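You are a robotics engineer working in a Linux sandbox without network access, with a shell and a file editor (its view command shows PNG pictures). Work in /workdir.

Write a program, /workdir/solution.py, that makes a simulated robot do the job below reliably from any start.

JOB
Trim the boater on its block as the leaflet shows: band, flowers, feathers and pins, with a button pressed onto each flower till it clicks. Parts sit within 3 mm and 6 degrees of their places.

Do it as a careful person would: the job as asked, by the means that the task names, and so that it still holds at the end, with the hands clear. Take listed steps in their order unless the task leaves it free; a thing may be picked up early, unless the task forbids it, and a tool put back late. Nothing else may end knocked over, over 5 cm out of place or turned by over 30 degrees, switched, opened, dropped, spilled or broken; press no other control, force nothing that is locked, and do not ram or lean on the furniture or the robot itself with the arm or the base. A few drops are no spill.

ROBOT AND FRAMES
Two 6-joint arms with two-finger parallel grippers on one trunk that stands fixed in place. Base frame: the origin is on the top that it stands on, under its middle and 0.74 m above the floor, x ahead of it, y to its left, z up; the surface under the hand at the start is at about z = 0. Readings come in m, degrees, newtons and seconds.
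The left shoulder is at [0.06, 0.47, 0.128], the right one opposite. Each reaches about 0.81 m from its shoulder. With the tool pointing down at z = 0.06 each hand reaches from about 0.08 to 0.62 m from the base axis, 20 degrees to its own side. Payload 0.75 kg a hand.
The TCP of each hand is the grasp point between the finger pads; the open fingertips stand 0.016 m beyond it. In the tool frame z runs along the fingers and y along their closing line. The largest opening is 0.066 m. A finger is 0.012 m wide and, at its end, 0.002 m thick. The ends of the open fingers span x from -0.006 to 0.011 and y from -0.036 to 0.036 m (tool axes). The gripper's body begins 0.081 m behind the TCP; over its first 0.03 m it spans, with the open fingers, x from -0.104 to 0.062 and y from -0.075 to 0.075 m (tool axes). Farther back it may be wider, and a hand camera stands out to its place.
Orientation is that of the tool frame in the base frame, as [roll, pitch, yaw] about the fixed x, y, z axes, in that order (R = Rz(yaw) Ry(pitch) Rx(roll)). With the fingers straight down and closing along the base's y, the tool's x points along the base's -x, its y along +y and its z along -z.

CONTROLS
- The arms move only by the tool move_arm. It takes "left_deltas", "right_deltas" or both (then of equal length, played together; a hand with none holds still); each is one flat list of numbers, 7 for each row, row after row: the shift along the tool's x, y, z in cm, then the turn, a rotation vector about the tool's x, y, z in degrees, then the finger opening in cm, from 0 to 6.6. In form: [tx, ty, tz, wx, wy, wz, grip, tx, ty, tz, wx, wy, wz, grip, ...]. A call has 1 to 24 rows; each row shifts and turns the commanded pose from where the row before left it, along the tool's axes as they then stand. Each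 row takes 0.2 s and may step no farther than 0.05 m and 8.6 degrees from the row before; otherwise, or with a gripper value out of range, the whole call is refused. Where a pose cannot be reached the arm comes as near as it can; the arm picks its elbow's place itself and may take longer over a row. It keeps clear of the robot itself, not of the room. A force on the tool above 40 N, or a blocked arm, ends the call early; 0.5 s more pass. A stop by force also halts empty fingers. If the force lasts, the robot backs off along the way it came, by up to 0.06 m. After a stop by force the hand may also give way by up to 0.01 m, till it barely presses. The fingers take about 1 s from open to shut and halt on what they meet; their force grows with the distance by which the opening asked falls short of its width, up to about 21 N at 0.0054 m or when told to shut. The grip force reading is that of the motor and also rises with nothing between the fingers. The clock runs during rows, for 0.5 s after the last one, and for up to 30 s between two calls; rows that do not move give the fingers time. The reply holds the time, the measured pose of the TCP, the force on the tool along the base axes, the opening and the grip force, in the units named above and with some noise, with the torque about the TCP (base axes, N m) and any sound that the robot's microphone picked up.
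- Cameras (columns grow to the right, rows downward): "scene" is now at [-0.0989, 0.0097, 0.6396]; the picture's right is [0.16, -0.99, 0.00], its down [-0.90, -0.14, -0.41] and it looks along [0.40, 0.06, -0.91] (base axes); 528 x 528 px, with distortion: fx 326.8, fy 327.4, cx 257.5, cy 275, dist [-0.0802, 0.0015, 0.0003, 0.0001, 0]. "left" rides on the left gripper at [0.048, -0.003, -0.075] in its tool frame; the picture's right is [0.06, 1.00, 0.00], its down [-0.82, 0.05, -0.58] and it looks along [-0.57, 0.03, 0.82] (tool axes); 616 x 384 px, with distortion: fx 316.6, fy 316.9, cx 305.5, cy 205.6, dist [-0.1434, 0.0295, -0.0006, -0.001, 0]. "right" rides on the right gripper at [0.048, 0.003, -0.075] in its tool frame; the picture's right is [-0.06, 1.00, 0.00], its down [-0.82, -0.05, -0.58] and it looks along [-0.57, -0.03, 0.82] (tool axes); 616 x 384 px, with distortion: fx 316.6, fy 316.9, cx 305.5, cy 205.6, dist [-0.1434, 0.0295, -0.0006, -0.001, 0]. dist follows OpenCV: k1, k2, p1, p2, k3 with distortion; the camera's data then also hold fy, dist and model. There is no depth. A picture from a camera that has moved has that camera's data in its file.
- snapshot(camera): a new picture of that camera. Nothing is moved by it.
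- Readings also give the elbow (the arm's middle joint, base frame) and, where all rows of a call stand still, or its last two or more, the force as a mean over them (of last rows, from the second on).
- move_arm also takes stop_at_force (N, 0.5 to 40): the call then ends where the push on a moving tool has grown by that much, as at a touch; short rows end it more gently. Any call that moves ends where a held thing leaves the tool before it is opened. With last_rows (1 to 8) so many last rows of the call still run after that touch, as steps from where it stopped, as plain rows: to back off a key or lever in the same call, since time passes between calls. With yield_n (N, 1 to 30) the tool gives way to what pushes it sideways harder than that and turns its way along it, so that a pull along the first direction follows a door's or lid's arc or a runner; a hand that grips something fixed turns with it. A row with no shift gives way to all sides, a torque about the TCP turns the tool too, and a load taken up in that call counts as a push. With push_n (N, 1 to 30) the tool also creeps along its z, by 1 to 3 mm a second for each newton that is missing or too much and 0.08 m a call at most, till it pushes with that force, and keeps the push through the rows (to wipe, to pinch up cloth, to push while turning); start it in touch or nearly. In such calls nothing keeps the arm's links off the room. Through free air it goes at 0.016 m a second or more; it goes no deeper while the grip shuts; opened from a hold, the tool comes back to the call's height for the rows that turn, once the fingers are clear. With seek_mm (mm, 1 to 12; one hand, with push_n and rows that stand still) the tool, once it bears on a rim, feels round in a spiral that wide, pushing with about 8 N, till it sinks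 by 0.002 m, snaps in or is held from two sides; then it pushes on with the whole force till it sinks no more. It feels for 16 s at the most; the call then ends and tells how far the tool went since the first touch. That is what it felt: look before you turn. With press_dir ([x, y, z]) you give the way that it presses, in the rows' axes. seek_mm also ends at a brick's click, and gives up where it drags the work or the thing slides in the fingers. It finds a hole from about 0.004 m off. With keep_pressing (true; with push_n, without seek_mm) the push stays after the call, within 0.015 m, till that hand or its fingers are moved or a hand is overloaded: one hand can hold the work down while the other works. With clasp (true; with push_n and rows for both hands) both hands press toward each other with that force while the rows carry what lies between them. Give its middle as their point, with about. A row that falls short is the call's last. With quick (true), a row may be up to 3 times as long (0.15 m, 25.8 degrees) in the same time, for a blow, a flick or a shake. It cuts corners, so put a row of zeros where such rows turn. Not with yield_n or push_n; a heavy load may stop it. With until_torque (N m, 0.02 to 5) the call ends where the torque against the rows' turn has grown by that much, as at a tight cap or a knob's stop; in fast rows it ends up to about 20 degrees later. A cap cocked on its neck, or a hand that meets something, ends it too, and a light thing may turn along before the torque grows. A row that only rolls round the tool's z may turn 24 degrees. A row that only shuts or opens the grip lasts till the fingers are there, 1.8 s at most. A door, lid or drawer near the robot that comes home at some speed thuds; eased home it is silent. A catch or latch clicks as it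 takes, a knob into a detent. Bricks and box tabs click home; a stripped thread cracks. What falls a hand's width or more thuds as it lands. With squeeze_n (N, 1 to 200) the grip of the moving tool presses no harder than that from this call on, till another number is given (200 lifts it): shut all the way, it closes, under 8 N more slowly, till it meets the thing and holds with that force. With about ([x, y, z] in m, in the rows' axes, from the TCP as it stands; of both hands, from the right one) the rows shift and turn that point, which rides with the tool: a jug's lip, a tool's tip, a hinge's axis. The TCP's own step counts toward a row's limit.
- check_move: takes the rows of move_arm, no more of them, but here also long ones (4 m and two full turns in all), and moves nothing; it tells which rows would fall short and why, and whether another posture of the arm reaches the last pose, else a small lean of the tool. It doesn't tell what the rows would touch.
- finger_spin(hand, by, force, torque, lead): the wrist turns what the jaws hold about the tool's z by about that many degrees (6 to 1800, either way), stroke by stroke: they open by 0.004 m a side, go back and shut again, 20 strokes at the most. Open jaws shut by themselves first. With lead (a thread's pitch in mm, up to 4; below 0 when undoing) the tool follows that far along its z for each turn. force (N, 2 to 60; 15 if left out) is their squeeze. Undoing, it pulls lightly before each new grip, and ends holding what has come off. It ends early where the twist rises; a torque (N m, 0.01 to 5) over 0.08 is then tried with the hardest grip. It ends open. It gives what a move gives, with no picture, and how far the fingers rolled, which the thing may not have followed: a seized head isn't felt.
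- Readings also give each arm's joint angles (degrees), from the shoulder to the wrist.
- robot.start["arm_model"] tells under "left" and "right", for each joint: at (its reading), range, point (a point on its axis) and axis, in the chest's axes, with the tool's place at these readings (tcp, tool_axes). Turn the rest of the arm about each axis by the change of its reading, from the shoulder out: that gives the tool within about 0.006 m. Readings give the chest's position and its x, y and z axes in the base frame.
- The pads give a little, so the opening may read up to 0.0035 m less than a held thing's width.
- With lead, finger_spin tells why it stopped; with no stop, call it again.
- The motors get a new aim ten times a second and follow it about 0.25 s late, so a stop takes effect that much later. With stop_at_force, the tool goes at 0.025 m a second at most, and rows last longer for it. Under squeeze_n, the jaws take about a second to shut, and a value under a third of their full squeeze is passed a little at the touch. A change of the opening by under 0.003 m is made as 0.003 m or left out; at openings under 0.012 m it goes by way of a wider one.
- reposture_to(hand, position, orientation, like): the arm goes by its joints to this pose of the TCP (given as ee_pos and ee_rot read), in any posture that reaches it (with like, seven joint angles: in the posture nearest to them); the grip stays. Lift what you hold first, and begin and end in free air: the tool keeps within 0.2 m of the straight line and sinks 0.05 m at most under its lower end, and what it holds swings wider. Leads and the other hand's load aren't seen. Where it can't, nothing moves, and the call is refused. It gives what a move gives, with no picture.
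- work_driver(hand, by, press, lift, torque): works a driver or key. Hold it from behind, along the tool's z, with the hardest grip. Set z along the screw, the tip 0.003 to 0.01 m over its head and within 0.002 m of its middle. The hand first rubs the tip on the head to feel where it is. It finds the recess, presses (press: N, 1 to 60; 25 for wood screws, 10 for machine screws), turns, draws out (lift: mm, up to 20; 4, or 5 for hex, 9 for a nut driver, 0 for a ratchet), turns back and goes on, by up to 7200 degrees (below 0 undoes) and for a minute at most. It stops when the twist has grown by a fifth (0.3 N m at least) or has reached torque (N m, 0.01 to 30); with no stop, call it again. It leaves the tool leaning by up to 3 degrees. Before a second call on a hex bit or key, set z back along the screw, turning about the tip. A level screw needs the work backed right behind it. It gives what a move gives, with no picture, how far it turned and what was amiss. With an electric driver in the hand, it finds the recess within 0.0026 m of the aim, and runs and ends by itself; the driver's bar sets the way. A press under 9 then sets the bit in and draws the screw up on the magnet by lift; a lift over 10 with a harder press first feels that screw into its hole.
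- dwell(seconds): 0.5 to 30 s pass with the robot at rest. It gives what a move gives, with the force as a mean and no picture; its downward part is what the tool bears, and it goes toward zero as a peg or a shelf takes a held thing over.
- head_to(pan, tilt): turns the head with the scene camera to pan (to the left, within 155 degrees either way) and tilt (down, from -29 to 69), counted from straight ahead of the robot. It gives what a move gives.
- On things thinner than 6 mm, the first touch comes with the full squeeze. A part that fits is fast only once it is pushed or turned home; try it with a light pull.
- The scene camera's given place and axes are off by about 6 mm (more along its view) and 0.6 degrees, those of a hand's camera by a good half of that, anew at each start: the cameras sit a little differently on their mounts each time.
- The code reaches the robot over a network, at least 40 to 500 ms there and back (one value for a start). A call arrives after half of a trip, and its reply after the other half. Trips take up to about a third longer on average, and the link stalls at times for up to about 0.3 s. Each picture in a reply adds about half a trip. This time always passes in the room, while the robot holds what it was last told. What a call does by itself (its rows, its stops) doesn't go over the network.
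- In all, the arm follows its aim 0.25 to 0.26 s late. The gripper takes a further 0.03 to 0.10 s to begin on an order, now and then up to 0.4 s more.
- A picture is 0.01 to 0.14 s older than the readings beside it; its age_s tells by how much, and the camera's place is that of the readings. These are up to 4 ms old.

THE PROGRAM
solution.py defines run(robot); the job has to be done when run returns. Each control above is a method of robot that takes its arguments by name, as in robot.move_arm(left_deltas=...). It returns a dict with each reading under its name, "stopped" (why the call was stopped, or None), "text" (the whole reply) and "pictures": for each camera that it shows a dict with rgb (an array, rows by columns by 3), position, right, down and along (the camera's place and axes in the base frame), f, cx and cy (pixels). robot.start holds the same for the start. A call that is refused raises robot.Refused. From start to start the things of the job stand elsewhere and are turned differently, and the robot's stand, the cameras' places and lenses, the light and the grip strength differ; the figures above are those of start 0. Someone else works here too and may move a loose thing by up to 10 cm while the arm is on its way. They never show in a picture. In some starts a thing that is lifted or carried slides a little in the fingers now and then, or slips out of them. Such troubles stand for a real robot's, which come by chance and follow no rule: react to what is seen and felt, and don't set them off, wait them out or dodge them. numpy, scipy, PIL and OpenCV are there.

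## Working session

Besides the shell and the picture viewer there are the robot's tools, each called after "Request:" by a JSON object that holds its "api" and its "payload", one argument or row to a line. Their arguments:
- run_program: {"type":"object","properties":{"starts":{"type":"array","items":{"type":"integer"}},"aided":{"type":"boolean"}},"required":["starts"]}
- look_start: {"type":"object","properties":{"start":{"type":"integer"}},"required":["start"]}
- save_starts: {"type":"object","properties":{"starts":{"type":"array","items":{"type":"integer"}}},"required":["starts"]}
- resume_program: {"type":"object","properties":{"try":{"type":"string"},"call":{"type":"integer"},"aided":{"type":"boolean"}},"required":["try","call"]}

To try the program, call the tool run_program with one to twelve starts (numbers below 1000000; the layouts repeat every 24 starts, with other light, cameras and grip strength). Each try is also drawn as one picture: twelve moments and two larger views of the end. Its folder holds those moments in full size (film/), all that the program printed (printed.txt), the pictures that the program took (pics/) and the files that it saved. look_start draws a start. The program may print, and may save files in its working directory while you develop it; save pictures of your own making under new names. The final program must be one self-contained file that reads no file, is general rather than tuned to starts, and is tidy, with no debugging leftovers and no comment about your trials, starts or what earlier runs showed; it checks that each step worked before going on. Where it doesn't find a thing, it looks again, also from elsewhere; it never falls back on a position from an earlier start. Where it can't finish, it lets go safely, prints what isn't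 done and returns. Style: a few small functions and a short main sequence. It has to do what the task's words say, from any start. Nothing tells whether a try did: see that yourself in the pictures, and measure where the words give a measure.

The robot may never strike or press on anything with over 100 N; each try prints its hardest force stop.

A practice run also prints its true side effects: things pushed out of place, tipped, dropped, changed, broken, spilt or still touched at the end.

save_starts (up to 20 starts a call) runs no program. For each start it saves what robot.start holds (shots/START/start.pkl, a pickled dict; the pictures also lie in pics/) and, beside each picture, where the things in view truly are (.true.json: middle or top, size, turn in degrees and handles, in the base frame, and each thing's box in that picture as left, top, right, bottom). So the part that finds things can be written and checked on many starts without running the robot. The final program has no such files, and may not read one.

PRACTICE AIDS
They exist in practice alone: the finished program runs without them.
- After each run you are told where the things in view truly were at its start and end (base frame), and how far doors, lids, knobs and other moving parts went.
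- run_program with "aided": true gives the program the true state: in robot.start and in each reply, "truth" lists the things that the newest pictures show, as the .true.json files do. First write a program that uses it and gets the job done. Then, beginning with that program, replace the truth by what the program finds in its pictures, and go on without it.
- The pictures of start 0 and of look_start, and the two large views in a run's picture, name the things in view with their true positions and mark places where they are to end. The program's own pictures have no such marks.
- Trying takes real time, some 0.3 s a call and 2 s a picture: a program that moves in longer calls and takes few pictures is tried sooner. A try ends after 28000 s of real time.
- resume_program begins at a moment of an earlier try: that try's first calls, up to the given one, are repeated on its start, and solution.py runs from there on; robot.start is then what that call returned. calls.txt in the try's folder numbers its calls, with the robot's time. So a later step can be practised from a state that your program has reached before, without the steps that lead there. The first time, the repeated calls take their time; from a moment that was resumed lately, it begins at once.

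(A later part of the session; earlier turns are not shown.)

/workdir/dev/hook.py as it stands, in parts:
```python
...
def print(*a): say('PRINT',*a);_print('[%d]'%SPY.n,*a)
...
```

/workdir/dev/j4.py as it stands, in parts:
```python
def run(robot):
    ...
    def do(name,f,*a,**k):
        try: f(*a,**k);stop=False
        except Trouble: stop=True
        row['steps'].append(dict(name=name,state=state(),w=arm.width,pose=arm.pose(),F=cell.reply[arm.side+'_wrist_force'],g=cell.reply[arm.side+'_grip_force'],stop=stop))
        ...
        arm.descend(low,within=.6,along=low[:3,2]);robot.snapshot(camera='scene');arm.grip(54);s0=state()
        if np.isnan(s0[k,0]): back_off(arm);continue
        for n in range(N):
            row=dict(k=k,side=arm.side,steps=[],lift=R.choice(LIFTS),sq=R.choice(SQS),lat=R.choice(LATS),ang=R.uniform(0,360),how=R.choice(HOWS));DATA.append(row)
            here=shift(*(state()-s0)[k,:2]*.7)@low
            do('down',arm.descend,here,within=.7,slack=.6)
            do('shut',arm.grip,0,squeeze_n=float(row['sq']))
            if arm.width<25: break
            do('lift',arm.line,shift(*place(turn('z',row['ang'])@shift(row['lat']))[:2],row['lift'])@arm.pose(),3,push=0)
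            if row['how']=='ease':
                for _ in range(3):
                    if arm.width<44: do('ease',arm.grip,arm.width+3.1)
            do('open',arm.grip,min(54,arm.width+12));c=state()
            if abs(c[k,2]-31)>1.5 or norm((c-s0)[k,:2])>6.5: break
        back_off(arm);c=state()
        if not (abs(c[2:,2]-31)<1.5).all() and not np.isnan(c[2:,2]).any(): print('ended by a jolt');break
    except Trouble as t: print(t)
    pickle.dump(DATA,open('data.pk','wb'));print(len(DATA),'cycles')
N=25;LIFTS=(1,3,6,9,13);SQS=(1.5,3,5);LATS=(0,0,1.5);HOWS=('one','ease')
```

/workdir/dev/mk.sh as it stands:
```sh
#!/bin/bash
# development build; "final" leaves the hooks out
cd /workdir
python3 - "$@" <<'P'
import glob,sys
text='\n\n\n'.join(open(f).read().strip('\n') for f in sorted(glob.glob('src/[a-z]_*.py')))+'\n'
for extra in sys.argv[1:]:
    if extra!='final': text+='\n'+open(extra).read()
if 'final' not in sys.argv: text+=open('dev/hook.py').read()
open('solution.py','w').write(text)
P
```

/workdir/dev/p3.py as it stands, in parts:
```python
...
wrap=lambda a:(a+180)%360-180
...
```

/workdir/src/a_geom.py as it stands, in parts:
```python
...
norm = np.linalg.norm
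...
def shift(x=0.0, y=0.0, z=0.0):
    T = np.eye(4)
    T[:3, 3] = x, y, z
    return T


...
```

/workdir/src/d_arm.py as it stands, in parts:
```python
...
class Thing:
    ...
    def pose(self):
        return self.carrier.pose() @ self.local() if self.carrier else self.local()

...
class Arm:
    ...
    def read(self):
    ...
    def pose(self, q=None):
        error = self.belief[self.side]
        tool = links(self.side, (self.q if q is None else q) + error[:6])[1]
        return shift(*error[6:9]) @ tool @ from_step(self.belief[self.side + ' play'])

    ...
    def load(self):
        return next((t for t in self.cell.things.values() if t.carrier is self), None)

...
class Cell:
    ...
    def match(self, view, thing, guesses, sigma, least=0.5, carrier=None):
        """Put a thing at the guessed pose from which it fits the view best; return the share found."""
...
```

```bash
cd /workdir && grep -n "PEGS\b.*=" src/c_shapes.py; grep -n "HAT_SOLIDS\|BRIM_TOP.*=\|def hat_shape" -A2 src/c_shapes.py | head -30; cat > dev/p4.py <<'P'
exec(open('/workdir/dev/p3.py').read().split('print(len(rows)')[0])
PEG=np.array([[-61,89],[-96,34],[-96,-34],[-61,-89.]])
def hatpose(S,nom):
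    P=S[2:,:2];ok=~np.isnan(P[:,0])&(abs(S[2:,2]-31)<16)
    if ok.sum()<2: return np.full(3,np.nan)
    A=np.zeros((ok.sum(),2,3));A[:,0,0]=A[:,1,1]=1;A[:,0,2]=-PEG[ok,1]*np.pi/180;A[:,1,2]=PEG[ok,0]*np.pi/180
    return np.linalg.lstsq(A.reshape(-1,3),(P[ok]-nom-PEG[ok]).ravel(),rcond=None)[0]
NOM={'300':(342,-30),'301':(292,-30)}
out=[]
for r in rows:
    r['h']=hatpose(r['steps'][0]['state'],np.array(NOM.get(r['run'],(342,20))));r['h2']=hatpose(r['steps'][2]['state'],np.array(NOM.get(r['run'],(342,20))))
def table(name,f):
    v=[f(r) for r in rows];print(name,*['%s: %d/%d'%(u,sum(bool(r['jolt']) for r,x in zip(rows,v) if x==u),v.count(u)) for u in sorted(set(x for x in v if x==x))],sep=' | ')
table('yaw',lambda r:np.round(r['h'][2]*2)/2);table('x',lambda r:np.round(r['h'][0]*2)/2);table('y',lambda r:np.round(r['h'][1]*2)/2)
table('bandyaw',lambda r:wrap(r['steps'][0]['state'][1,3]-r['steps'][0]['state'][0,3]))
table('Fz shut',lambda r:int(r['steps'][1]['F'][2]/3)*3)
for r in rows:
    if r['jolt']: print(r['run'],r['i'],'k',r['k'],r['h'].round(1),r['h2'].round(1),'band',r['steps'][0]['state'][1,3],'tipz %.1f'%(r['steps'][0]['pose'][2,3]),r['steps'][0]['F'],r['steps'][1]['F'],*['%s(%d,%d,%d%s)'%(*e[:4],' stop'*e[4]) for e in r['jolt']])
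print(np.percentile([r['steps'][0]['pose'][2,3] for r in rows],[5,25,50,75,95]).round(1))
P
python3 dev/p4.py 048
```

```text
64:PEGS = {'red': (-60.6, 88.3), 'yellow': (-95.7, 34.2), 'pink': (-95.7, -34.2), 'blue': (-60.6, -88.3)}
63:BRIM_TOP, PEG_TOP, CROWN_TOP = 25.0, 44.3, 88.0
64-PEGS = {'red': (-60.6, 88.3), 'yellow': (-95.7, 34.2), 'pink': (-95.7, -34.2), 'blue': (-60.6, -88.3)}
65-CROWN = np.vstack([oval(70, 80, BRIM_TOP), oval(68, 78, 82), oval(65, 75, CROWN_TOP)])
66:HAT_SOLIDS = solids(drum(127, 137, 21, BRIM_TOP - 1), drum(115, 125, 0, 21), CROWN,
67:                    *(lathe((3, BRIM_TOP), (3, PEG_TOP), x=x, y=y) for x, y in PEGS.values()))
68-
69-# The band's x points at its bow. Pins and feathers have their origin where they rest on a rim.
--
113:def hat_shape(bare_pegs):
114:    pegs = [lathe((2.4, BRIM_TOP), (2.4, PEG_TOP - 2.4), (1.7, PEG_TOP - 0.7), (0.3, PEG_TOP), x=x, y=y)
115-            for x, y in bare_pegs]
116:    return [Layer(HIDES, [CROWN]), Layer(GILT, pegs), Layer((1, 0, 0), [oval(125.1, 135, BRIM_TOP)], round=True)]
117-
118-
yaw | -2.0: 0/6 | -1.5: 0/3 | -1.0: 0/4 | -0.5: 1/14 | -0.0: 3/28 | 0.5: 7/58 | 1.0: 3/57 | 1.5: 6/102 | 2.0: 2/109 | 2.5: 1/33 | 3.0: 0/20
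x | -1.0: 0/12 | -0.5: 0/42 | 0.0: 7/180 | 0.5: 8/125 | 1.0: 8/75
y | -1.5: 2/18 | -1.0: 5/70 | -0.5: 7/165 | 0.0: 4/117 | 0.5: 4/56 | 1.0: 1/7 | 1.5: 0/1
bandyaw | -5.0: 2/19 | -4.0: 3/37 | -3.0: 0/23 | -2.0: 0/5 | -1.0: 2/64 | 0.0: 6/150 | 1.0: 7/70 | 2.0: 0/11 | 3.0: 3/40 | 4.0: 0/15
Fz shut | 0: 13/284 | 3: 9/120 | 6: 1/28 | 9: 0/2
300 1 k 2 [ 0.8 -1.3 -0. ] [ 0.5 -1.3  0.2] band -89.0 tipz 42.0 [-3.0, 4.6, 5.1] [-3.2, 3.2, 3.3] open(121,26,10)
301 39 k 4 [ 1.2 -0.5  1.7] [ 0.2 -1.1  1.8] band -88.0 tipz 41.3 [0.3, 0.2, 3.2] [-0.1, -0.1, 3.5] lift(23,15,0 stop)
301 63 k 3 [ 0.  -1.1  1.4] [ 0.2 -0.6  2.1] band -92.0 tipz 42.3 [-0.6, 1.1, 2.6] [-1.9, -2.7, 4.0] shut(3,5,0)
301 77 k 2 [0.5 0.4 1.4] [-0.5  1.   0.4] band -89.0 tipz 41.2 [0.1, -1.3, -0.8] [-1.5, -3.0, 0.9] shut(13,13,0)
302 0 k 5 [-0.2 -0.3  0.7] [-0.5 -0.7  0.4] band -89.0 tipz 40.9 [0.9, 1.8, 1.8] [-1.4, -1.4, 0.5] lift(1,0,4) ease(1,0,4)
302 53 k 2 [ 0.5 -0.9  2.2] [ 1.  -0.9  2.2] band -85.0 tipz 41.7 [-2.9, 3.2, -1.6] [-1.1, 2.2, -0.1] lift(1,6,0)
302 60 k 2 [ 0.3 -0.3  1. ] [ 0.5 -1.   1.3] band -93.0 tipz 41.9 [1.0, -0.8, 0.6] [1.2, -1.9, 0.9] shut(0,9,0)
303 36 k 2 [-0.2 -0.  -0.7] [-0.5  0.6  1.9] band -91.0 tipz 40.0 [0.2, -0.5, 0.8] [-0.9, -0.7, 2.0] shut(6,21,0)
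303 44 k 2 [0.2 0.7 1.6] [0.2 0.5 1.7] band -86.0 tipz 40.8 [1.7, -1.3, -1.0] [-2.5, 3.2, -0.4] lift(0,8,0)
303 45 k 2 [ 0.8 -0.5  1.7] [0.5 0.4 1.6] band -88.0 tipz 40.3 [-0.7, 3.0, 0.1] [0.7, 0.1, 2.2] ease(6,10,0)
303 50 k 2 [ 0.8  0.7 -0. ] [1. 0. 0.] band -89.0 tipz 40.9 [-1.5, 1.2, 4.7] [-0.3, 1.5, 4.0] shut(0,14,0)
303 54 k 2 [ 1.  -1.3  0.5] [-0.3 -0.3  3.4] band -88.0 tipz 41.5 [-2.4, 4.3, 5.6] [3.6, -1.2, 0.0] shut(0,80,2) lift(0,0,1 stop) ease(0,1,2)
304 29 k 2 [ 0.8 -0.7  1.8] [ 1.  -0.2  1.1] band -89.0 tipz 42.1 [-0.5, -0.7, 3.1] [-0.5, 1.1, 2.4] ease(1,13,0)
304 34 k 2 [ 0.8 -0.6  0.6] [ 0.  -0.3  0.5] band -89.0 tipz 40.5 [-2.2, 2.9, 0.8] [-4.3, 6.7, -0.6] shut(0,12,0)
304 40 k 2 [ 0.5 -1.2  0.4] [ 0.5 -0.5  0.6] band -94.0 tipz 40.3 [-3.0, 3.2, 6.6] [-2.2, 0.8, 5.7] shut(1,1,2) open(1,0,2)
304 43 k 2 [ 0.8 -0.8 -0. ] [ 0.  -0.7  0.1] band -94.0 tipz 40.2 [-2.7, 2.9, 3.9] [-0.8, 2.5, 6.3] shut(1,0,2)
304 51 k 3 [ 0.5 -1.2  0.4] [ 0.  -1.   0.4] band -94.0 tipz 42.2 [-0.2, 0.9, 2.6] [-1.7, 2.3, 4.7] open(92,3,0)
305 3 k 3 [0.  1.  0.4] [-0.2  0.6  0.1] band -90.0 tipz 41.1 [0.9, -0.5, 1.1] [-0.6, -1.5, 2.5] lift(0,1,2) ease(0,0,2)
306 34 k 4 [ 0.5 -0.3  2.4] [ 0.7 -1.1  2.5] band -87.0 tipz 39.9 [-2.0, 4.2, 2.5] [-1.6, 5.0, 5.7] ease(7,4,1)
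306 53 k 5 [0.2 0.4 1.6] [0.5 0.6 1.9] band -85.0 tipz 40.3 [-3.2, -5.6, 1.0] [0.7, 2.0, 3.1] shut(1,124,0)
306 57 k 5 [0.3 0.2 1. ] [0.8 0.1 1.2] band -89.0 tipz 40.1 [0.0, 0.9, 2.1] [-1.6, -1.3, 0.4] shut(1,26,0)
306 58 k 5 [0.5 0.  0.9] [-1.   1.1 -1.2] band -89.0 tipz 40.5 [-0.5, 0.3, 3.1] [-4.5, -3.8, 1.2] lift(24,143,6 stop)
307 1 k 5 [-0.2 -0.1  0.6] [-3.9  0.7  3. ] band -90.0 tipz 39.5 [-4.0, -5.5, 1.7] [-1.7, -3.4, 3.1] lift(2,31,135) ease(1,5,131)
[39.8 40.4 41.2 41.8 42.9]
```

```bash
cd /workdir && cat > dev/p5.py <<'P'
import pickle,glob,sys,numpy as np,re
wrap=lambda a:(a+180)%360-180
nrun=0
for run in sorted(sum([glob.glob('/workdir/runs/%s_*'%a) for a in sys.argv[1].split(',')],[])):
    try: D=pickle.load(open(run+'/dump.pk','rb'))['log'];L=open(run+'/log.txt').read().split('\n')
    except: continue
    if not any(o.get('truth') for *_,o in D): continue
    nrun+=1;last={};prev=None
    for n,name,kw,o in D:
        if 'time' in o: prev=o
        ev=[]
        for t in o.get('truth') or []:
            if 'felt' not in t['name']: continue
            s=np.r_[np.multiply(t['centre'],1e3),t['yaw']];k=t['name']
            if k in last and abs(last[k][0][2]-31)<1.5 and prev:
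                d=s-last[k][0];d[3]=wrap(d[3]);near=min(np.linalg.norm(np.multiply(prev[a+'_ee_pos'],1e3)-s[:3]) for a in ('left','right'))
                if (abs(d[3])>3.5 or abs(d[2])>1.5) and (near>45 or min(prev[a+'_gripper_width'] for a in ('left','right'))<.005): ev.append('%s dz%d y%d (%d)'%(k[:3],d[2],d[3],n-last[k][1]))
            last[k]=(s,n)
        if ev:
            g=[l for l in L if 'GRIP' in l and int(l[1:l.index(']')])<=n];nx=[l for l in L if l and int(l[1:l.index(']')])>=n and l[0]=='['][:1]
            a=min(('left','right'),key=lambda a:prev[a+'_ee_pos'][2])
            print(run[-12:],n,name[:4],'w%.0f'%(prev[a+'_gripper_width']*1e3),'z%.0f'%(prev[a+'_ee_pos'][2]*1e3),prev[a+'_wrist_force'],*ev,'|',g[-1][:32],'|',re.sub(' +',' ',nx[0])[:22])
print(nrun)
P
python3 dev/p5.py 027,028,029,030,031,032,033,034,035,036,037,040
```

```text
/027_start61 211 move w46 z54 [-0.3, -1.5, -3.5] red dz0 y9 (1) | [178] GRIP yellow flower right 0 | [211] !! move_arm stop
/028_start59 168 move w42 z49 [0.7, 0.3, 3.1] red dz0 y4 (1) | [142] GRIP yellow flower right 0 | [169] descend left 0.5
030_start111 207 move w38 z64 [0.1, 0.2, 5.6] red dz0 y-4 (1) | [183] GRIP pink flower left 0 2. | [210] descend left 0.8
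030_start111 249 move w37 z45 [-1.1, -1.2, 3.0] red dz2 y-143 (1) yel dz0 y8 (1) pin dz0 y-4 (1) | [223] GRIP blue flower right 0 2 | [253] rest 1.00(1.2) 0
030_start111 377 move w0 z68 [-2.5, 3.2, 17.9] yel dz0 y-9 (1) pin dz0 y-5 (1) blu dz4 y2 (1) | [337] GRIP red flower's button l | [377] !! move_arm hear
030_start111 446 move w54 z60 [-0.4, 0.3, -5.3] blu dz2 y1 (1) | [437] GRIP pink flower right 0 3 | [447] PRINT the finger
030_start111 461 move w54 z60 [0.3, 1.1, -5.5] blu dz2 y0 (1) | [452] GRIP pink flower right 0 5 | [462] PRINT the finger
030_start111 503 move w54 z61 [-0.1, 1.0, -5.6] blu dz2 y0 (1) | [489] GRIP pink flower right 0 5 | [504] PRINT the finger
030_start111 532 move w54 z62 [0.0, -1.9, -5.5] blu dz2 y0 (1) | [518] GRIP pink flower left 0 5. | [533] PRINT the finger
030_start111 557 move w54 z61 [0.8, -2.0, -5.3] blu dz2 y0 (1) | [547] GRIP pink flower left 0 4. | [558] PRINT the finger
030_start111 585 move w54 z62 [1.4, -4.4, -4.6] blu dz2 y1 (1) | [571] GRIP pink flower left 0 7. | [586] PRINT the finger
030_start111 610 move w54 z61 [1.1, -4.0, -4.9] blu dz2 y1 (1) | [596] GRIP pink flower left 0 4. | [611] PRINT the finger
/030_start58 182 move w42 z49 [1.1, 0.3, 3.4] red dz-2 y4 (1) pin dz7 y7 (1) | [156] GRIP pink flower right 0 2 | [186] rest 0.90(0.7) 0
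031_start118 201 move w38 z56 [-1.5, 0.0, 4.5] red dz0 y-12 (1) | [176] GRIP blue flower right 0 2 | [202] descend left 1.2
032_start128 432 move w16 z61 [1.6, 6.8, 9.6] pin dz4 y0 (1) blu dz-2 y-3 (1) | [404] GRIP yellow flower's butto | [434] descend left 2.5
032_start130 234 snap w43 z48 [1.2, 2.4, 6.4] red dz0 y-70 (1) yel dz0 y-4 (1) | [204] GRIP pink flower right 0 3 | [234] hold r 0.97(0.8)
032_start130 359 move w16 z54 [-6.6, 9.6, -0.7] yel dz1 y-5 (1) | [318] GRIP red flower's button l | [364] rest 1.00(0.3) 0
032_start130 360 move w17 z55 [-5.4, 8.4, 0.5] yel dz-1 y-12 (1) | [318] GRIP red flower's button l | [364] rest 1.00(0.3) 0
032_start130 569 move w16 z51 [0.7, 3.3, -0.1] red dz0 y-6 (1) | [531] GRIP blue flower's button  | [574] rest 0.99(0.2) 0
032_start131 408 move w16 z55 [-1.6, 0.2, 6.0] red dz0 y-9 (1) yel dz0 y-5 (1) blu dz0 y-5 (1) | [368] GRIP pink flower's button  | [408] !! move_arm stop
032_start131 447 move w39 z60 [0.1, -3.7, -5.8] pin dz17 y0 (1) | [438] GRIP pink flower left 0 3. | [449] hold l 1.00(0.4)
/032_start58 240 move w40 z51 [0.6, 2.5, 2.9] red dz0 y30 (1) | [213] GRIP blue flower right 1 3 | [240] descend left -3.Traceback (most recent call last):
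  File "/workdir/dev/p5.py", line 20, in <module>
    g=[l for l in L if 'GRIP' in l and int(l[1:l.index(']')])<=n];nx=[l for l in L if l and int(l[1:l.index(']')])>=n and l[0]=='['][:1]
                                                                                                    ~~~~~~~^^^^^
ValueError: substring not found
```

```bash
cd /workdir && sed -i "s/if l and int(l\[1:l.index('\]')\])>=n and l\[0\]=='\['/if re.match(r'\\\\[\\\\d+\\\\]',l) and int(l[1:l.index(']')])>=n/" dev/p5.py && python3 dev/p5.py 033,034,035,036,037,040 | grep -v "w54"
```

```text
035_start210 172 move w41 z55 [1.4, -5.3, -5.0] red dz9 y0 (1) | [160] GRIP red flower left 1 3.8 | [174] hold l 0.94(0.2)
035_start214 147 move w41 z57 [-0.4, 0.0, -4.8] red dz9 y0 (1) | [138] GRIP red flower right 0 5. | [149] hold r 0.99(0.3)
035_start217 214 move w40 z103 [0.6, 0.5, -5.3] yel dz58 y0 (1) | [205] GRIP yellow flower right 1 | [215] hold r 1.00(0.4)
037_start139 371 move w0 z68 [1.3, -1.4, 3.8] red dz0 y-28 (1) | [332] GRIP red flower's button l | [371] !! move_arm stop
037_start139 418 move w0 z67 [1.3, -2.3, 17.7] red dz0 y-94 (1) | [376] GRIP red flower left 1 5.2 | [420] !! move_arm hear
037_start140 369 move w28 z20 [-2.0, -15.8, -4.5] pin dz2 y0 (1) blu dz2 y0 (1) | [347] GRIP pink flower's button  | [370] descend left 0.6
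040_start220 256 move w0 z26 [-1.0, 2.7, 0.1] red dz0 y7 (40) yel dz0 y-10 (40) | [249] GRIP pink flower left 11 3 | [257] !! move_arm stop
040_start220 703 move w17 z56 [1.0, -1.3, -5.3] blu dz0 y-6 (1) | [693] GRIP pink flower's button  | [704] hold l 1.00(0.3)
040_start220 800 move w42 z40 [3.0, 8.9, -0.3] blu dz0 y5 (1) | [740] GRIP pink flower's button  | [801] hold r 1.00(0.8)
040_start221 196 move w52 z150 [-4.5, -14.9, -4.4] red dz0 y5 (1) | [164] GRIP red flower right 0 3. | [202] rest 0.94(2.2) 0
040_start221 398 move w40 z64 [0.6, 3.8, 3.2] red dz0 y13 (1) | [375] GRIP pink flower right 0 2 | [401] descend left -0.
040_start221 519 move w0 z72 [-0.3, 1.9, 0.3] red dz0 y11 (1) | [470] GRIP red flower's button r | [519] !! move_arm stop
040_start221 554 move w46 z43 [-0.2, 1.1, 0.4] yel dz0 y4 (1) | [545] GRIP red flower left 5 14. | [554] closed 46.2 [ 0.
040_start221 555 move w46 z50 [1.1, -3.0, -5.7] red dz8 y1 (1) yel dz6 y0 (1) pin dz3 y1 (1) | [545] GRIP red flower left 5 14. | [557] hold l 1.00(1.5)
040_start221 751 move w0 z70 [-1.6, -4.4, 19.4] blu dz0 y6 (1) | [693] GRIP pink flower's button  | [751] !! move_arm hear
040_start222 253 move w39 z82 [0.5, 0.4, -5.9] yel dz3 y0 (1) pin dz7 y0 (1) | [239] GRIP blue flower right 0 6 | [254] hold r 0.04(0.0)
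040_start227 141 move w38 z52 [-0.4, -1.4, -6.1] red dz6 y0 (1) | [133] GRIP red flower left 1 4.9 | [143] hold l 1.00(0.5)
44
```

```bash
cd /workdir && cat > dev/p6.py <<'P'
import pickle,glob,re,sys,numpy as np
tot=0;zs=[];dz=[]
for run in sorted(sum([glob.glob('/workdir/runs/%s_*'%a) for a in sys.argv[1].split(',')],[])):
    try: L=open(run+'/log.txt').read().split('\n')
    except: continue
    H=[]
    for l in L:
        m=re.match(r'\[(\d+)\]\s+hold (\w) .* (\S+)\((\S+)\) (\w+) flower \[(.*?)\] yaw (\S+) tilt (\S+).*in hand \[(.*?)\] w(\S+)',l)
        if m: H.append((float(m[6].split()[2]),float(m[8]),int(m[1])))
        elif 'GRIP' in l: H=[]
        elif 'let go' in l or 'PRINT' in l:
            z=[h for h in H if 26<h[0]<60]
            if H and H[-1][0]>20 and len(z)>=3:
                tot+=1
                if len(z)>3: print(run[-12:],z[0][2],' '.join('%.0f(t%.0f)'%h[:2] for h in z))
                else: zs.append(z[-1][0]-25)
            H=[]
print(tot,np.percentile(zs,[0,5,25,50,75,95,100]).round(1))
P
python3 dev/p6.py 031,032,033,034,035,037,040,042; sed -n '/^FLOWER/p;/^def flower/,/^$/p' src/c_shapes.py
```

```text
031_start117 83 50(t0) 57(t1) 48(t0) 35(t0)
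031_start118 194 54(t1) 46(t1) 35(t6) 60(t6) 52(t7) 49(t7) 34(t7) 59(t7)
031_start118 305 57(t1) 48(t1) 34(t4) 55(t4) 47(t5) 38(t3) 57(t6)
031_start120 81 52(t1) 56(t0) 48(t0) 35(t9)
/031_start58 86 57(t1) 57(t0) 48(t0) 35(t0)
032_start124 81 57(t3) 56(t0) 48(t0) 34(t5)
032_start130 84 58(t1) 57(t0) 49(t1) 35(t0)
/032_start58 82 56(t2) 58(t1) 48(t1) 35(t5)
035_start215 418 59(t15) 59(t16) 58(t15) 58(t17)
037_start134 116 54(t1) 55(t0) 50(t0) 34(t6)
037_start141 86 49(t1) 55(t0) 48(t1) 33(t1)
040_start226 91 52(t1) 57(t0) 48(t0) 33(t0)
042_start302 127 52(t1) 55(t0) 48(t0) 34(t5)
042_start309 91 57(t1) 57(t0) 50(t0) 34(t1)
229 [ 2.   6.9  7.8  8.6  9.2 11.  23. ]
FLOWER_TOP, BUTTON_TOP = 11.0, 14.0
FLOWER = [Layer(DARK, [oval(3.1, 3.1, FLOWER_TOP)]), Layer(ANY, petals(10.2, 5.6, 0, FLOWER_TOP)),
FLOWER_BACK = [Layer(DARK, [oval(3.1, 3.1, 0)]), FLOWER[3], FLOWER[2]]
FLOWER_FACE = lathe((8, 11), (12, 11), (16, 8), (20, 4))
```

```bash
cd /workdir && python3 - <<'P'
s=open('dev/j4.py').read()
i=s.index("            do('lift'");j=s.index("            do('open'")
s=s[:i]+"""            P=arm.pose();do('lift',arm.line,shift(0,0,28)@P,6,push=0)
            do('aim',arm.descend,shift(0,0,23.3)@P,within=.5,slack=2,stride=6)
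            do('sink',arm.descend,shift(0,0,row['lift'])@P,within=1.2,slack=1.2,stride=6)
"""+s[j:]
s=s.replace("N=25;LIFTS=(1,3,6,9,13);SQS=(1.5,3,5);LATS=(0,0,1.5);HOWS=('one','ease')","N=22;LIFTS=(9,9,14,14,17,20);SQS=(3,);LATS=(0,);HOWS=('one',)")
s=s.replace("""        if not (abs(c[2:,2]-31)<1.5).all() and not np.isnan(c[2:,2]).any(): print('ended by a jolt');break
""","""        if c[0,2]>56.5: print('hat lifted');break
""")
open('dev/j5.py','w').write(s)
P
dev/mk.sh final dev/j5.py
```

```text
(no output)
```

Request:
{"api": "run_program", "payload": {
  "starts": [300,301,302,303,304,305,306,307],
  "aided": true
}}

```text
start 300: the program ran to its end; ended at 2118 s after 1323 calls; force stops 0; side effects: none; picture: runs/049_start300/film.png
truly, at the start (base frame, m): navy hat band middle [0.197, 0.283, 0.013], turned -104.0 degrees; green feather middle [0.413, 0.322, 0.07], turned -90.0 degrees; pearl hat pin middle [0.412, 0.222, 0.038], turned -90.0 degrees; purple feather middle [0.413, 0.272, 0.07], turned -90.0 degrees; pearl hat pin middle [0.412, 0.172, 0.038], turned -90.0 degrees; red felt flower middle [0.412, -0.287, 0.006], turned -137.0 degrees; yellow felt flower middle [0.244, -0.305, 0.006], turned 81.0 degrees; pink felt flower middle [0.147, -0.174, 0.006], turned -128.0 degrees; blue felt flower middle [0.155, -0.04, 0.006], turned -116.0 degrees; gilt press button middle [0.18, -0.109, 0.007], turned 19.0 degrees; gilt press button middle [0.536, -0.446, 0.007], turned -4.0 degrees; gilt press button middle [0.187, -0.426, 0.007], turned -79.0 degrees; gilt press button middle [0.342, -0.207, 0.007], turned 164.0 degrees; plain boater middle [0.342, -0.03, 0.055], turned -90.0 degrees; feather holder middle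 [0.412, 0.247, 0.014], turned -90.0 degrees; leaflet middle [0.595, -0.188, 0.133], turned -93.0 degrees
truly, at the end (base frame, m): navy hat band middle [0.343, -0.035, 0.038], turned -88.0 degrees; green feather middle [0.413, 0.322, 0.07], turned -90.0 degrees; pearl hat pin middle [0.412, 0.222, 0.038], turned -90.0 degrees; purple feather middle [0.413, 0.272, 0.07], turned -90.0 degrees; pearl hat pin middle [0.412, 0.172, 0.038], turned -90.0 degrees; red felt flower middle [0.278, 0.056, 0.031], turned -39.0 degrees; yellow felt flower middle [0.245, 0.0, 0.031], turned 74.0 degrees; pink felt flower middle [0.247, -0.069, 0.031], turned -77.0 degrees; blue felt flower middle [0.284, -0.122, 0.031], turned -41.0 degrees; gilt press button middle [0.18, -0.109, 0.007], turned 19.0 degrees; gilt press button middle [0.187, -0.426, 0.007], turned -79.0 degrees; gilt press button middle [0.342, -0.207, 0.007], turned 164.0 degrees; plain boater middle [0.342, -0.03, 0.055], turned -88.0 degrees; leaflet middle [0.595, -0.188, 0.133], turned -93.0 degrees; feather holder middle [0.412, 0.247, 0.014], turned -90.0 degrees; short brim piece middle [0.34, -0.44, 0.012], turned 90.0 degrees
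88 cycles

start 301: the program ran to its end; ended at 2341 s after 1419 calls; force stops 3, the hardest at 40 N; side effects: none; picture: runs/049_start301/film.png
truly, at the start (base frame, m): navy hat band middle [0.127, 0.245, 0.013], turned -68.0 degrees; green feather middle [0.356, 0.308, 0.07], turned -86.0 degrees; pearl hat pin middle [0.362, 0.208, 0.038], turned -86.0 degrees; purple feather middle [0.36, 0.258, 0.07], turned -86.0 degrees; pearl hat pin middle [0.366, 0.158, 0.038], turned -86.0 degrees; red felt flower middle [0.124, -0.158, 0.006], turned -173.0 degrees; yellow felt flower middle [0.234, -0.344, 0.006], turned -90.0 degrees; pink felt flower middle [0.188, -0.242, 0.006], turned 76.0 degrees; blue felt flower middle [0.052, -0.208, 0.006], turned 177.0 degrees; gilt press button middle [0.448, -0.001, 0.007], turned 110.0 degrees; gilt press button middle [0.392, -0.255, 0.007], turned -157.0 degrees; gilt press button middle [0.143, -0.36, 0.007], turned -22.0 degrees; gilt press button middle [0.296, -0.373, 0.007], turned -1.0 degrees; plain boater middle [0.292, -0.03, 0.055], turned -90.0 degrees; leaflet middle [0.553, -0.252, 0.133], turned -89.0 degrees; feather holder middle [0.36, 0.233, 0.014], turned -86.0 degrees
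truly, at the end (base frame, m): navy hat band middle [0.292, -0.035, 0.038], turned -90.0 degrees; green feather middle [0.356, 0.308, 0.07], turned -86.0 degrees; purple feather middle [0.36, 0.258, 0.07], turned -86.0 degrees; pearl hat pin middle [0.366, 0.158, 0.038], turned -86.0 degrees; red felt flower middle [0.233, 0.06, 0.031], turned 111.0 degrees; yellow felt flower middle [0.196, 0.006, 0.031], turned -61.0 degrees; pink felt flower middle [0.196, -0.063, 0.031], turned 96.0 degrees; blue felt flower middle [0.231, -0.118, 0.031], turned 118.0 degrees; gilt press button middle [0.448, -0.001, 0.007], turned 110.0 degrees; gilt press button middle [0.392, -0.255, 0.007], turned -157.0 degrees; gilt press button middle [0.143, -0.36, 0.007], turned -22.0 degrees; gilt press button middle [0.296, -0.373, 0.007], turned -1.0 degrees; plain boater middle [0.292, -0.029, 0.055], turned -90.0 degrees; feather holder middle [0.36, 0.233, 0.014], turned -86.0 degrees; long brim piece middle [0.29, -0.52, 0.012], turned 0.0 degrees; short brim piece middle [0.29, -0.44, 0.012], turned 90.0 degrees
the yellow flower is not where it was; trying again
the pink flower is not where it was; trying again
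88 cycles

start 302: the program ran to its end; ended at 609 s after 363 calls; force stops 0; side effects: none; picture: runs/049_start302/film.png
truly, at the start (base frame, m): navy hat band middle [0.206, 0.282, 0.013], turned -21.0 degrees; green feather middle [0.38, 0.431, 0.07], turned -72.0 degrees; pearl hat pin middle [0.409, 0.335, 0.038], turned -72.0 degrees; purple feather middle [0.395, 0.383, 0.07], turned -72.0 degrees; pearl hat pin middle [0.425, 0.288, 0.038], turned -72.0 degrees; red felt flower middle [0.156, -0.123, 0.006], turned 66.0 degrees; yellow felt flower middle [0.196, -0.299, 0.006], turned 30.0 degrees; pink felt flower middle [0.309, -0.203, 0.006], turned 117.0 degrees; blue felt flower middle [0.307, -0.313, 0.006], turned 110.0 degrees; gilt press button middle [0.393, -0.152, 0.007], turned 35.0 degrees; gilt press button middle [0.384, -0.25, 0.007], turned 62.0 degrees; gilt press button middle [0.226, -0.196, 0.007], turned -20.0 degrees; gilt press button middle [0.401, -0.205, 0.007], turned -169.0 degrees; plain boater middle [0.342, 0.02, 0.055], turned -90.0 degrees; leaflet middle [0.59, -0.183, 0.133], turned -91.0 degrees; short brim piece middle [0.34, -0.39, 0.012], turned 90.0 degrees
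truly, at the end (base frame, m): navy hat band middle [0.342, 0.016, 0.038], turned -92.0 degrees; green feather middle [0.38, 0.431, 0.07], turned -72.0 degrees; pearl hat pin middle [0.409, 0.335, 0.038], turned -72.0 degrees; purple feather middle [0.395, 0.383, 0.07], turned -72.0 degrees; pearl hat pin middle [0.425, 0.288, 0.038], turned -72.0 degrees; red felt flower middle [0.281, 0.108, 0.031], turned 77.0 degrees; yellow felt flower middle [0.246, 0.054, 0.031], turned 62.0 degrees; pink felt flower middle [0.245, -0.014, 0.031], turned 89.0 degrees; blue felt flower middle [0.281, -0.069, 0.031], turned 32.0 degrees; gilt press button middle [0.393, -0.152, 0.007], turned 35.0 degrees; gilt press button middle [0.384, -0.25, 0.007], turned 62.0 degrees; gilt press button middle [0.226, -0.196, 0.007], turned -20.0 degrees; gilt press button middle [0.401, -0.205, 0.007], turned -169.0 degrees; plain boater middle [0.342, 0.019, 0.055], turned -90.0 degrees; leaflet middle [0.59, -0.183, 0.133], turned -91.0 degrees; short brim piece middle [0.34, -0.39, 0.012], turned 90.0 degrees
the right arm was stopped: stopped in row 5 (right hand): the held thing left the tool; the commanded pose is now the measured one
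9 cycles

start 303: the program ran to its end; ended at 1409 s after 797 calls; force stops 0; side effects: none; picture: runs/049_start303/film.png
truly, at the start (base frame, m): navy hat band middle [0.138, 0.273, 0.013], turned -167.0 degrees; green feather middle [0.424, 0.365, 0.07], turned -89.0 degrees; pearl hat pin middle [0.424, 0.265, 0.038], turned -89.0 degrees; purple feather middle [0.425, 0.315, 0.07], turned -89.0 degrees; pearl hat pin middle [0.425, 0.215, 0.038], turned -89.0 degrees; red felt flower middle [0.346, -0.28, 0.006], turned -20.0 degrees; yellow felt flower middle [0.386, -0.155, 0.006], turned -178.0 degrees; pink felt flower middle [0.189, 0.12, 0.006], turned 53.0 degrees; blue felt flower middle [0.09, -0.089, 0.006], turned 14.0 degrees; gilt press button middle [0.327, -0.188, 0.007], turned -102.0 degrees; gilt press button middle [0.181, -0.073, 0.007], turned -16.0 degrees; gilt press button middle [0.278, -0.284, 0.007], turned 3.0 degrees; gilt press button middle [0.421, -0.27, 0.007], turned 8.0 degrees; plain boater middle [0.342, 0.02, 0.055], turned -90.0 degrees; feather holder middle [0.424, 0.29, 0.014], turned -89.0 degrees; leaflet middle [0.593, -0.191, 0.133], turned -92.0 degrees
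truly, at the end (base frame, m): navy hat band middle [0.341, 0.016, 0.038], turned -92.0 degrees; green feather middle [0.424, 0.365, 0.07], turned -89.0 degrees; pearl hat pin middle [0.424, 0.265, 0.038], turned -89.0 degrees; purple feather middle [0.425, 0.315, 0.07], turned -89.0 degrees; pearl hat pin middle [0.425, 0.215, 0.038], turned -89.0 degrees; red felt flower middle [0.281, 0.109, 0.031], turned 81.0 degrees; yellow felt flower middle [0.246, 0.056, 0.031], turned -103.0 degrees; pink felt flower middle [0.245, -0.014, 0.031], turned -44.0 degrees; blue felt flower middle [0.279, -0.068, 0.031], turned 103.0 degrees; gilt press button middle [0.327, -0.188, 0.007], turned -102.0 degrees; gilt press button middle [0.181, -0.073, 0.007], turned -16.0 degrees; gilt press button middle [0.278, -0.284, 0.007], turned 3.0 degrees; gilt press button middle [0.421, -0.27, 0.007], turned 8.0 degrees; plain boater middle [0.341, 0.02, 0.055], turned -91.0 degrees; leaflet middle [0.593, -0.191, 0.133], turned -92.0 degrees; short brim piece middle [0.34, -0.39, 0.012], turned 90.0 degrees
42 cycles

start 304: the program ran to its end; ended at 1979 s after 1076 calls; force stops 1, the hardest at 40 N; side effects: none; picture: runs/049_start304/film.png
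truly, at the start (base frame, m): navy hat band middle [0.191, 0.291, 0.013], turned 30.0 degrees; green feather middle [0.421, 0.385, 0.07], turned -90.0 degrees; pearl hat pin middle [0.42, 0.285, 0.038], turned -90.0 degrees; purple feather middle [0.421, 0.335, 0.07], turned -90.0 degrees; pearl hat pin middle [0.42, 0.235, 0.038], turned -90.0 degrees; red felt flower middle [0.192, -0.011, 0.006], turned -152.0 degrees; yellow felt flower middle [0.094, -0.294, 0.006], turned 39.0 degrees; pink felt flower middle [0.182, -0.224, 0.006], turned 63.0 degrees; blue felt flower middle [0.422, -0.291, 0.006], turned -64.0 degrees; gilt press button middle [0.432, 0.145, 0.007], turned 86.0 degrees; gilt press button middle [0.407, -0.211, 0.007], turned 167.0 degrees; gilt press button middle [0.332, -0.134, 0.007], turned 40.0 degrees; gilt press button middle [0.239, -0.167, 0.007], turned -165.0 degrees; plain boater middle [0.342, 0.02, 0.055], turned -90.0 degrees; feather holder middle [0.42, 0.31, 0.014], turned -90.0 degrees; leaflet middle [0.588, -0.153, 0.133], turned -90.0 degrees
truly, at the end (base frame, m): navy hat band middle [0.342, 0.015, 0.038], turned -86.0 degrees; purple feather middle [0.421, 0.335, 0.07], turned -90.0 degrees; red felt flower middle [0.279, 0.107, 0.031], turned 162.0 degrees; yellow felt flower middle [0.244, 0.052, 0.031], turned -15.0 degrees; pink felt flower middle [0.246, -0.016, 0.031], turned 170.0 degrees; blue felt flower middle [0.283, -0.07, 0.031], turned -175.0 degrees; gilt press button middle [0.432, 0.145, 0.007], turned 86.0 degrees; gilt press button middle [0.407, -0.211, 0.007], turned 167.0 degrees; gilt press button middle [0.332, -0.134, 0.007], turned 40.0 degrees; gilt press button middle [0.239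, -0.167, 0.007], turned -165.0 degrees; plain boater middle [0.342, 0.02, 0.055], turned -89.0 degrees; long brim piece middle [0.34, -0.47, 0.012], turned 0.0 degrees; short brim piece middle [0.34, -0.55, 0.012], turned 90.0 degrees; short brim piece middle [0.34, -0.39, 0.012], turned 90.0 degrees; long brim piece middle [0.34, -0.63, 0.012], turned 0.0 degrees; feather holder middle [0.42, 0.31, 0.014], turned -90.0 degrees
the band is not where it was; trying again
the left arm was stopped: stopped in row 5 (left hand): the held thing left the tool; the commanded pose is now the measured one
66 cycles

start 305: the program ran to its end; ended at 1096 s after 659 calls; force stops 1, the hardest at 40 N; side effects: none; picture: runs/049_start305/film.png
truly, at the start (base frame, m): navy hat band middle [0.173, 0.271, 0.013], turned -8.0 degrees; green feather middle [0.416, 0.368, 0.07], turned -84.0 degrees; pearl hat pin middle [0.426, 0.269, 0.038], turned -84.0 degrees; purple feather middle [0.421, 0.319, 0.07], turned -84.0 degrees; pearl hat pin middle [0.431, 0.219, 0.038], turned -84.0 degrees; red felt flower middle [0.444, -0.107, 0.006], turned -85.0 degrees; yellow felt flower middle [0.376, -0.308, 0.006], turned -78.0 degrees; pink felt flower middle [0.355, -0.222, 0.006], turned -28.0 degrees; blue felt flower middle [0.191, -0.043, 0.006], turned 157.0 degrees; gilt press button middle [0.458, -0.34, 0.007], turned 95.0 degrees; gilt press button middle [0.266, -0.313, 0.007], turned -59.0 degrees; gilt press button middle [0.288, -0.229, 0.007], turned -166.0 degrees; gilt press button middle [0.215, -0.1, 0.007], turned 175.0 degrees; plain boater middle [0.342, 0.02, 0.055], turned -90.0 degrees; feather holder middle [0.423,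 0.294, 0.014], turned -84.0 degrees; leaflet middle [0.591, -0.161, 0.133], turned -89.0 degrees
truly, at the end (base frame, m): navy hat band middle [0.342, 0.016, 0.038], turned -92.0 degrees; green feather middle [0.416, 0.368, 0.07], turned -84.0 degrees; pearl hat pin middle [0.426, 0.269, 0.038], turned -84.0 degrees; purple feather middle [0.421, 0.319, 0.07], turned -84.0 degrees; red felt flower middle [0.281, 0.109, 0.031], turned -97.0 degrees; yellow felt flower middle [0.246, 0.054, 0.031], turned 44.0 degrees; pink felt flower middle [0.246, -0.014, 0.031], turned -82.0 degrees; blue felt flower middle [0.281, -0.068, 0.031], turned 149.0 degrees; gilt press button middle [0.458, -0.34, 0.007], turned 95.0 degrees; gilt press button middle [0.266, -0.313, 0.007], turned -59.0 degrees; gilt press button middle [0.288, -0.229, 0.007], turned -166.0 degrees; gilt press button middle [0.215, -0.1, 0.007], turned 175.0 degrees; plain boater middle [0.342, 0.02, 0.055], turned -90.0 degrees; feather holder middle [0.423, 0.294, 0.014], turned -84.0 degrees; long brim piece middle [0.34, -0.47, 0.012], turned 0.0 degrees; short brim piece middle [0.34, -0.55, 0.012], turned 90.0 degrees
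the left arm was stopped: stopped in row 5 (left hand): the held thing left the tool; the commanded pose is now the measured one
32 cycles

start 306: the program ran to its end; ended at 1634 s after 925 calls; force stops 3, the hardest at 40 N; side effects: ht hat is still touched; picture: runs/049_start306/film.png
truly, at the start (base frame, m): navy hat band middle [0.247, 0.316, 0.013], turned 76.0 degrees; green feather middle [0.432, 0.385, 0.07], turned -90.0 degrees; pearl hat pin middle [0.43, 0.285, 0.038], turned -90.0 degrees; purple feather middle [0.432, 0.335, 0.07], turned -90.0 degrees; pearl hat pin middle [0.43, 0.235, 0.038], turned -90.0 degrees; red felt flower middle [0.256, -0.173, 0.006], turned -156.0 degrees; yellow felt flower middle [0.343, -0.306, 0.006], turned -102.0 degrees; pink felt flower middle [0.125, 0.005, 0.006], turned -105.0 degrees; blue felt flower middle [0.24, -0.268, 0.006], turned -50.0 degrees; gilt press button middle [0.339, -0.237, 0.007], turned -164.0 degrees; gilt press button middle [0.435, -0.15, 0.007], turned -95.0 degrees; gilt press button middle [0.403, -0.307, 0.007], turned -8.0 degrees; gilt press button middle [0.066, -0.133, 0.007], turned 92.0 degrees; plain boater middle [0.342, 0.02, 0.055], turned -90.0 degrees; feather holder middle [0.43, 0.31, 0.014], turned -90.0 degrees; leaflet middle [0.594, -0.143, 0.133], turned -89.0 degrees
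truly, at the end (base frame, m): navy hat band middle [0.343, 0.015, 0.04], turned -92.0 degrees; green feather middle [0.432, 0.385, 0.07], turned -90.0 degrees; purple feather middle [0.432, 0.335, 0.07], turned -90.0 degrees; red felt flower middle [0.284, 0.11, 0.034], turned -99.0 degrees; yellow felt flower middle [0.248, 0.057, 0.048], turned 105.0 degrees; pink felt flower middle [0.246, -0.012, 0.035], turned -100.0 degrees; blue felt flower middle [0.258, -0.055, 0.032], turned 89.0 degrees; gilt press button middle [0.339, -0.237, 0.007], turned -164.0 degrees; gilt press button middle [0.435, -0.15, 0.007], turned -95.0 degrees; gilt press button middle [0.403, -0.307, 0.007], turned -8.0 degrees; gilt press button middle [0.066, -0.133, 0.007], turned 92.0 degrees; plain boater middle [0.343, 0.02, 0.056], turned -92.0 degrees; long brim piece middle [0.34, -0.47, 0.012], turned 0.0 degrees; short brim piece middle [0.34, -0.55, 0.012], turned 90.0 degrees; short brim piece middle [0.34, -0.39, 0.012], turned 90.0 degrees; feather holder middle [0.43, 0.31, 0.014], turned -90.0 degrees
the left arm was stopped: stopped in row 3 (left hand): the force on the tool passed its limit at 40 N (the readings are from after the stop); the commanded pose is now the measured one
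55 cycles

start 307: the program ran to its end; ended at 1102 s after 543 calls; force stops 0; side effects: none; picture: runs/049_start307/film.png
truly, at the start (base frame, m): navy hat band middle [0.275, 0.395, 0.013], turned -70.0 degrees; green feather middle [0.433, 0.386, 0.07], turned -90.0 degrees; pearl hat pin middle [0.431, 0.286, 0.038], turned -90.0 degrees; purple feather middle [0.433, 0.336, 0.07], turned -90.0 degrees; pearl hat pin middle [0.431, 0.236, 0.038], turned -90.0 degrees; red felt flower middle [0.045, -0.115, 0.006], turned 106.0 degrees; yellow felt flower middle [0.429, -0.132, 0.006], turned -88.0 degrees; pink felt flower middle [0.102, -0.251, 0.006], turned 29.0 degrees; blue felt flower middle [0.282, -0.175, 0.006], turned -7.0 degrees; gilt press button middle [0.193, 0.015, 0.007], turned -53.0 degrees; gilt press button middle [0.39, -0.234, 0.007], turned -68.0 degrees; gilt press button middle [0.336, -0.29, 0.007], turned -115.0 degrees; gilt press button middle [0.433, -0.284, 0.007], turned 1.0 degrees; plain boater middle [0.342, 0.02, 0.055], turned -90.0 degrees; feather holder middle [0.431, 0.311, 0.014], turned -90.0 degrees; leaflet middle [0.589, -0.16, 0.133], turned -90.0 degrees
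truly, at the end (base frame, m): navy hat band middle [0.341, 0.015, 0.038], turned -91.0 degrees; red felt flower middle [0.281, 0.109, 0.031], turned -151.0 degrees; yellow felt flower middle [0.246, 0.054, 0.031], turned -30.0 degrees; pink felt flower middle [0.245, -0.013, 0.031], turned 91.0 degrees; blue felt flower middle [0.281, -0.068, 0.031], turned 30.0 degrees; gilt press button middle [0.193, 0.015, 0.007], turned -53.0 degrees; gilt press button middle [0.39, -0.234, 0.007], turned -68.0 degrees; gilt press button middle [0.336, -0.29, 0.007], turned -115.0 degrees; gilt press button middle [0.433, -0.284, 0.007], turned 1.0 degrees; plain boater middle [0.342, 0.02, 0.055], turned -90.0 degrees; long brim piece middle [0.34, -0.47, 0.012], turned 0.0 degrees; short brim piece middle [0.34, -0.55, 0.012], turned 90.0 degrees; short brim piece middle [0.34, -0.39, 0.012], turned 90.0 degrees; long brim piece middle [0.34, -0.63, 0.012], turned 0.0 degrees; feather holder middle [0.431, 0.311, 0.014], turned -90.0 degrees; leaflet middle [0.589, -0.16, 0.133], turned -90.0 degrees
the left arm was stopped: stopped in row 5 (left hand): the held thing left the tool; the commanded pose is now the measured one
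22 cycles
```

```bash
cd /workdir && cat > dev/p7.py <<'P'
exec(open('/workdir/dev/p3.py').read().split('print(len(rows)')[0])
from collections import Counter
for lift in sorted({r['lift'] for r in rows}):
    R=[r for r in rows if r['lift']==lift and len(r['steps'])==6]
    z=[r['steps'][4]['state'][r['k'],2]-31 for r in R]
    c=Counter(e[0] for r in R for e in r['jolt'])
    spin=np.array([r['ev'][-1][1] for r in R])
    print(lift,len(R),'z',np.nanpercentile(z,[5,50,95]),dict(c),'spin>4:',(spin>4).sum(),'stuck',sum(r['steps'][-1]['state'][r['k'],2]>32.5 for r in R))
for r in rows:
    if r['jolt'] and len(r['steps'])==6:
        S=r['steps'];k=r['k'];print(r['run'],r['i'],'k',k,'L',r['lift'],'z',*[int(s['state'][k,2]-31) for s in S],'t',*[int(s['state'][k,4]) for s in S],'w',*[int(s['w']) for s in S[1:5]],*['%s(%d,%d,%d%s)'%(*e[:4],' stop'*e[4]) for e in r['jolt']])
P
python3 dev/p7.py 049
```

```text
9 146 z [ 7.  9. 10.] {'shut': 4, 'open': 1, 'lift': 2, 'aim': 1} spin>4: 2 stuck 0
14 138 z [12. 14. 15.] {'shut': 2, 'open': 7, 'sink': 3, 'lift': 5, 'aim': 3} spin>4: 3 stuck 1
17 49 z [15. 17. 18.] {'open': 1} spin>4: 2 stuck 0
20 63 z [18. 20. 21.] {'lift': 3, 'sink': 1} spin>4: 5 stuck 0
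301 3 k 5 L 14 z 0 0 28 19 15 0 t 0 0 0 0 6 0 w 42 42 42 42 shut(0,4,0)
301 10 k 5 L 14 z 0 0 26 18 14 0 t 0 0 0 1 0 0 w 40 40 40 40 open(32,8,0)
301 16 k 5 L 14 z 0 0 27 25 14 0 t 0 0 0 1 0 0 w 40 40 40 40 open(13,1,0)
301 17 k 5 L 9 z 0 0 25 23 8 0 t 0 0 1 1 2 0 w 48 42 42 42 shut(6,4,0)
301 38 k 4 L 17 z 0 0 26 19 17 0 t 0 0 0 1 1 0 w 41 40 40 40 open(0,6,0)
301 39 k 4 L 20 z 0 0 0 0 0 0 t 0 0 0 0 0 0 w 40 40 40 40 lift(0,4,0 stop)
301 40 k 4 L 20 z 0 0 24 24 18 0 t 0 0 0 0 0 0 w 40 40 40 40 sink(0,7,0)
301 52 k 3 L 14 z 0 0 25 23 15 0 t 0 0 0 0 1 0 w 41 40 40 40 sink(1,11,0)
301 73 k 2 L 20 z 0 0 3 3 3 0 t 0 0 3 3 3 0 w 43 43 43 43 lift(8,7,0 stop)
301 76 k 2 L 14 z 0 0 25 25 14 0 t 0 0 1 1 1 0 w 42 42 42 42 lift(1,0,11) aim(1,1,11)
302 0 k 5 L 9 z 0 0 26 20 8 0 t 0 0 0 0 0 0 w 36 37 37 37 open(176,121,1)
302 1 k 5 L 14 z 0 0 26 20 14 0 t 0 0 0 0 0 0 w 40 40 40 40 open(0,26,0)
302 7 k 5 L 9 z 0 0 0 0 0 0 t 0 0 0 0 0 0 w 41 24 0 0 lift(2,0,0 stop)
304 6 k 5 L 14 z 0 0 21 22 12 1 t 0 1 6 6 10 0 w 41 41 41 39 shut(1,6,0) sink(2,0,0 stop) open(3,16,2)
304 24 k 4 L 9 z 0 0 25 23 9 0 t 0 0 0 1 2 0 w 40 39 39 39 shut(32,119,0)
304 26 k 4 L 14 z 0 0 25 23 12 0 t 0 0 0 0 1 0 w 38 38 38 38 open(6,14,1)
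304 49 k 2 L 9 z 0 0 26 19 10 0 t 0 0 0 1 1 0 w 38 38 38 38 shut(0,6,0)
304 64 k 3 L 14 z -1 -1 0 0 0 0 t 0 0 0 0 0 0 w 29 1 0 0 lift(3,0,0 stop)
305 30 k 2 L 14 z 1 -1 0 0 0 0 t 6 1 0 0 0 0 w 44 23 23 0 lift(3,0,0 stop)
306 8 k 4 L 14 z 0 0 0 0 -1 0 t 0 0 0 0 0 0 w 41 22 0 0 lift(1,0,0 stop) open(0,20,2)
306 48 k 2 L 9 z 0 2 26 19 10 0 t 0 4 3 3 2 0 w 40 38 38 37 shut(6,34,3) lift(0,5,1)
306 49 k 2 L 9 z 0 0 27 19 9 0 t 0 0 0 0 3 0 w 41 41 41 41 aim(0,4,0)
306 52 k 2 L 14 z 0 0 27 21 14 0 t 0 0 0 1 1 0 w 38 37 37 37 lift(0,2,3) aim(0,1,4) sink(0,2,3) open(2,4,4)
306 53 k 2 L 14 z 0 0 27 19 14 0 t 0 0 0 0 0 0 w 38 38 38 38 aim(0,5,0)
307 20 k 3 L 20 z 0 0 0 0 0 0 t 0 0 0 0 0 0 w 41 12 0 0 lift(0,0,0 stop)
```

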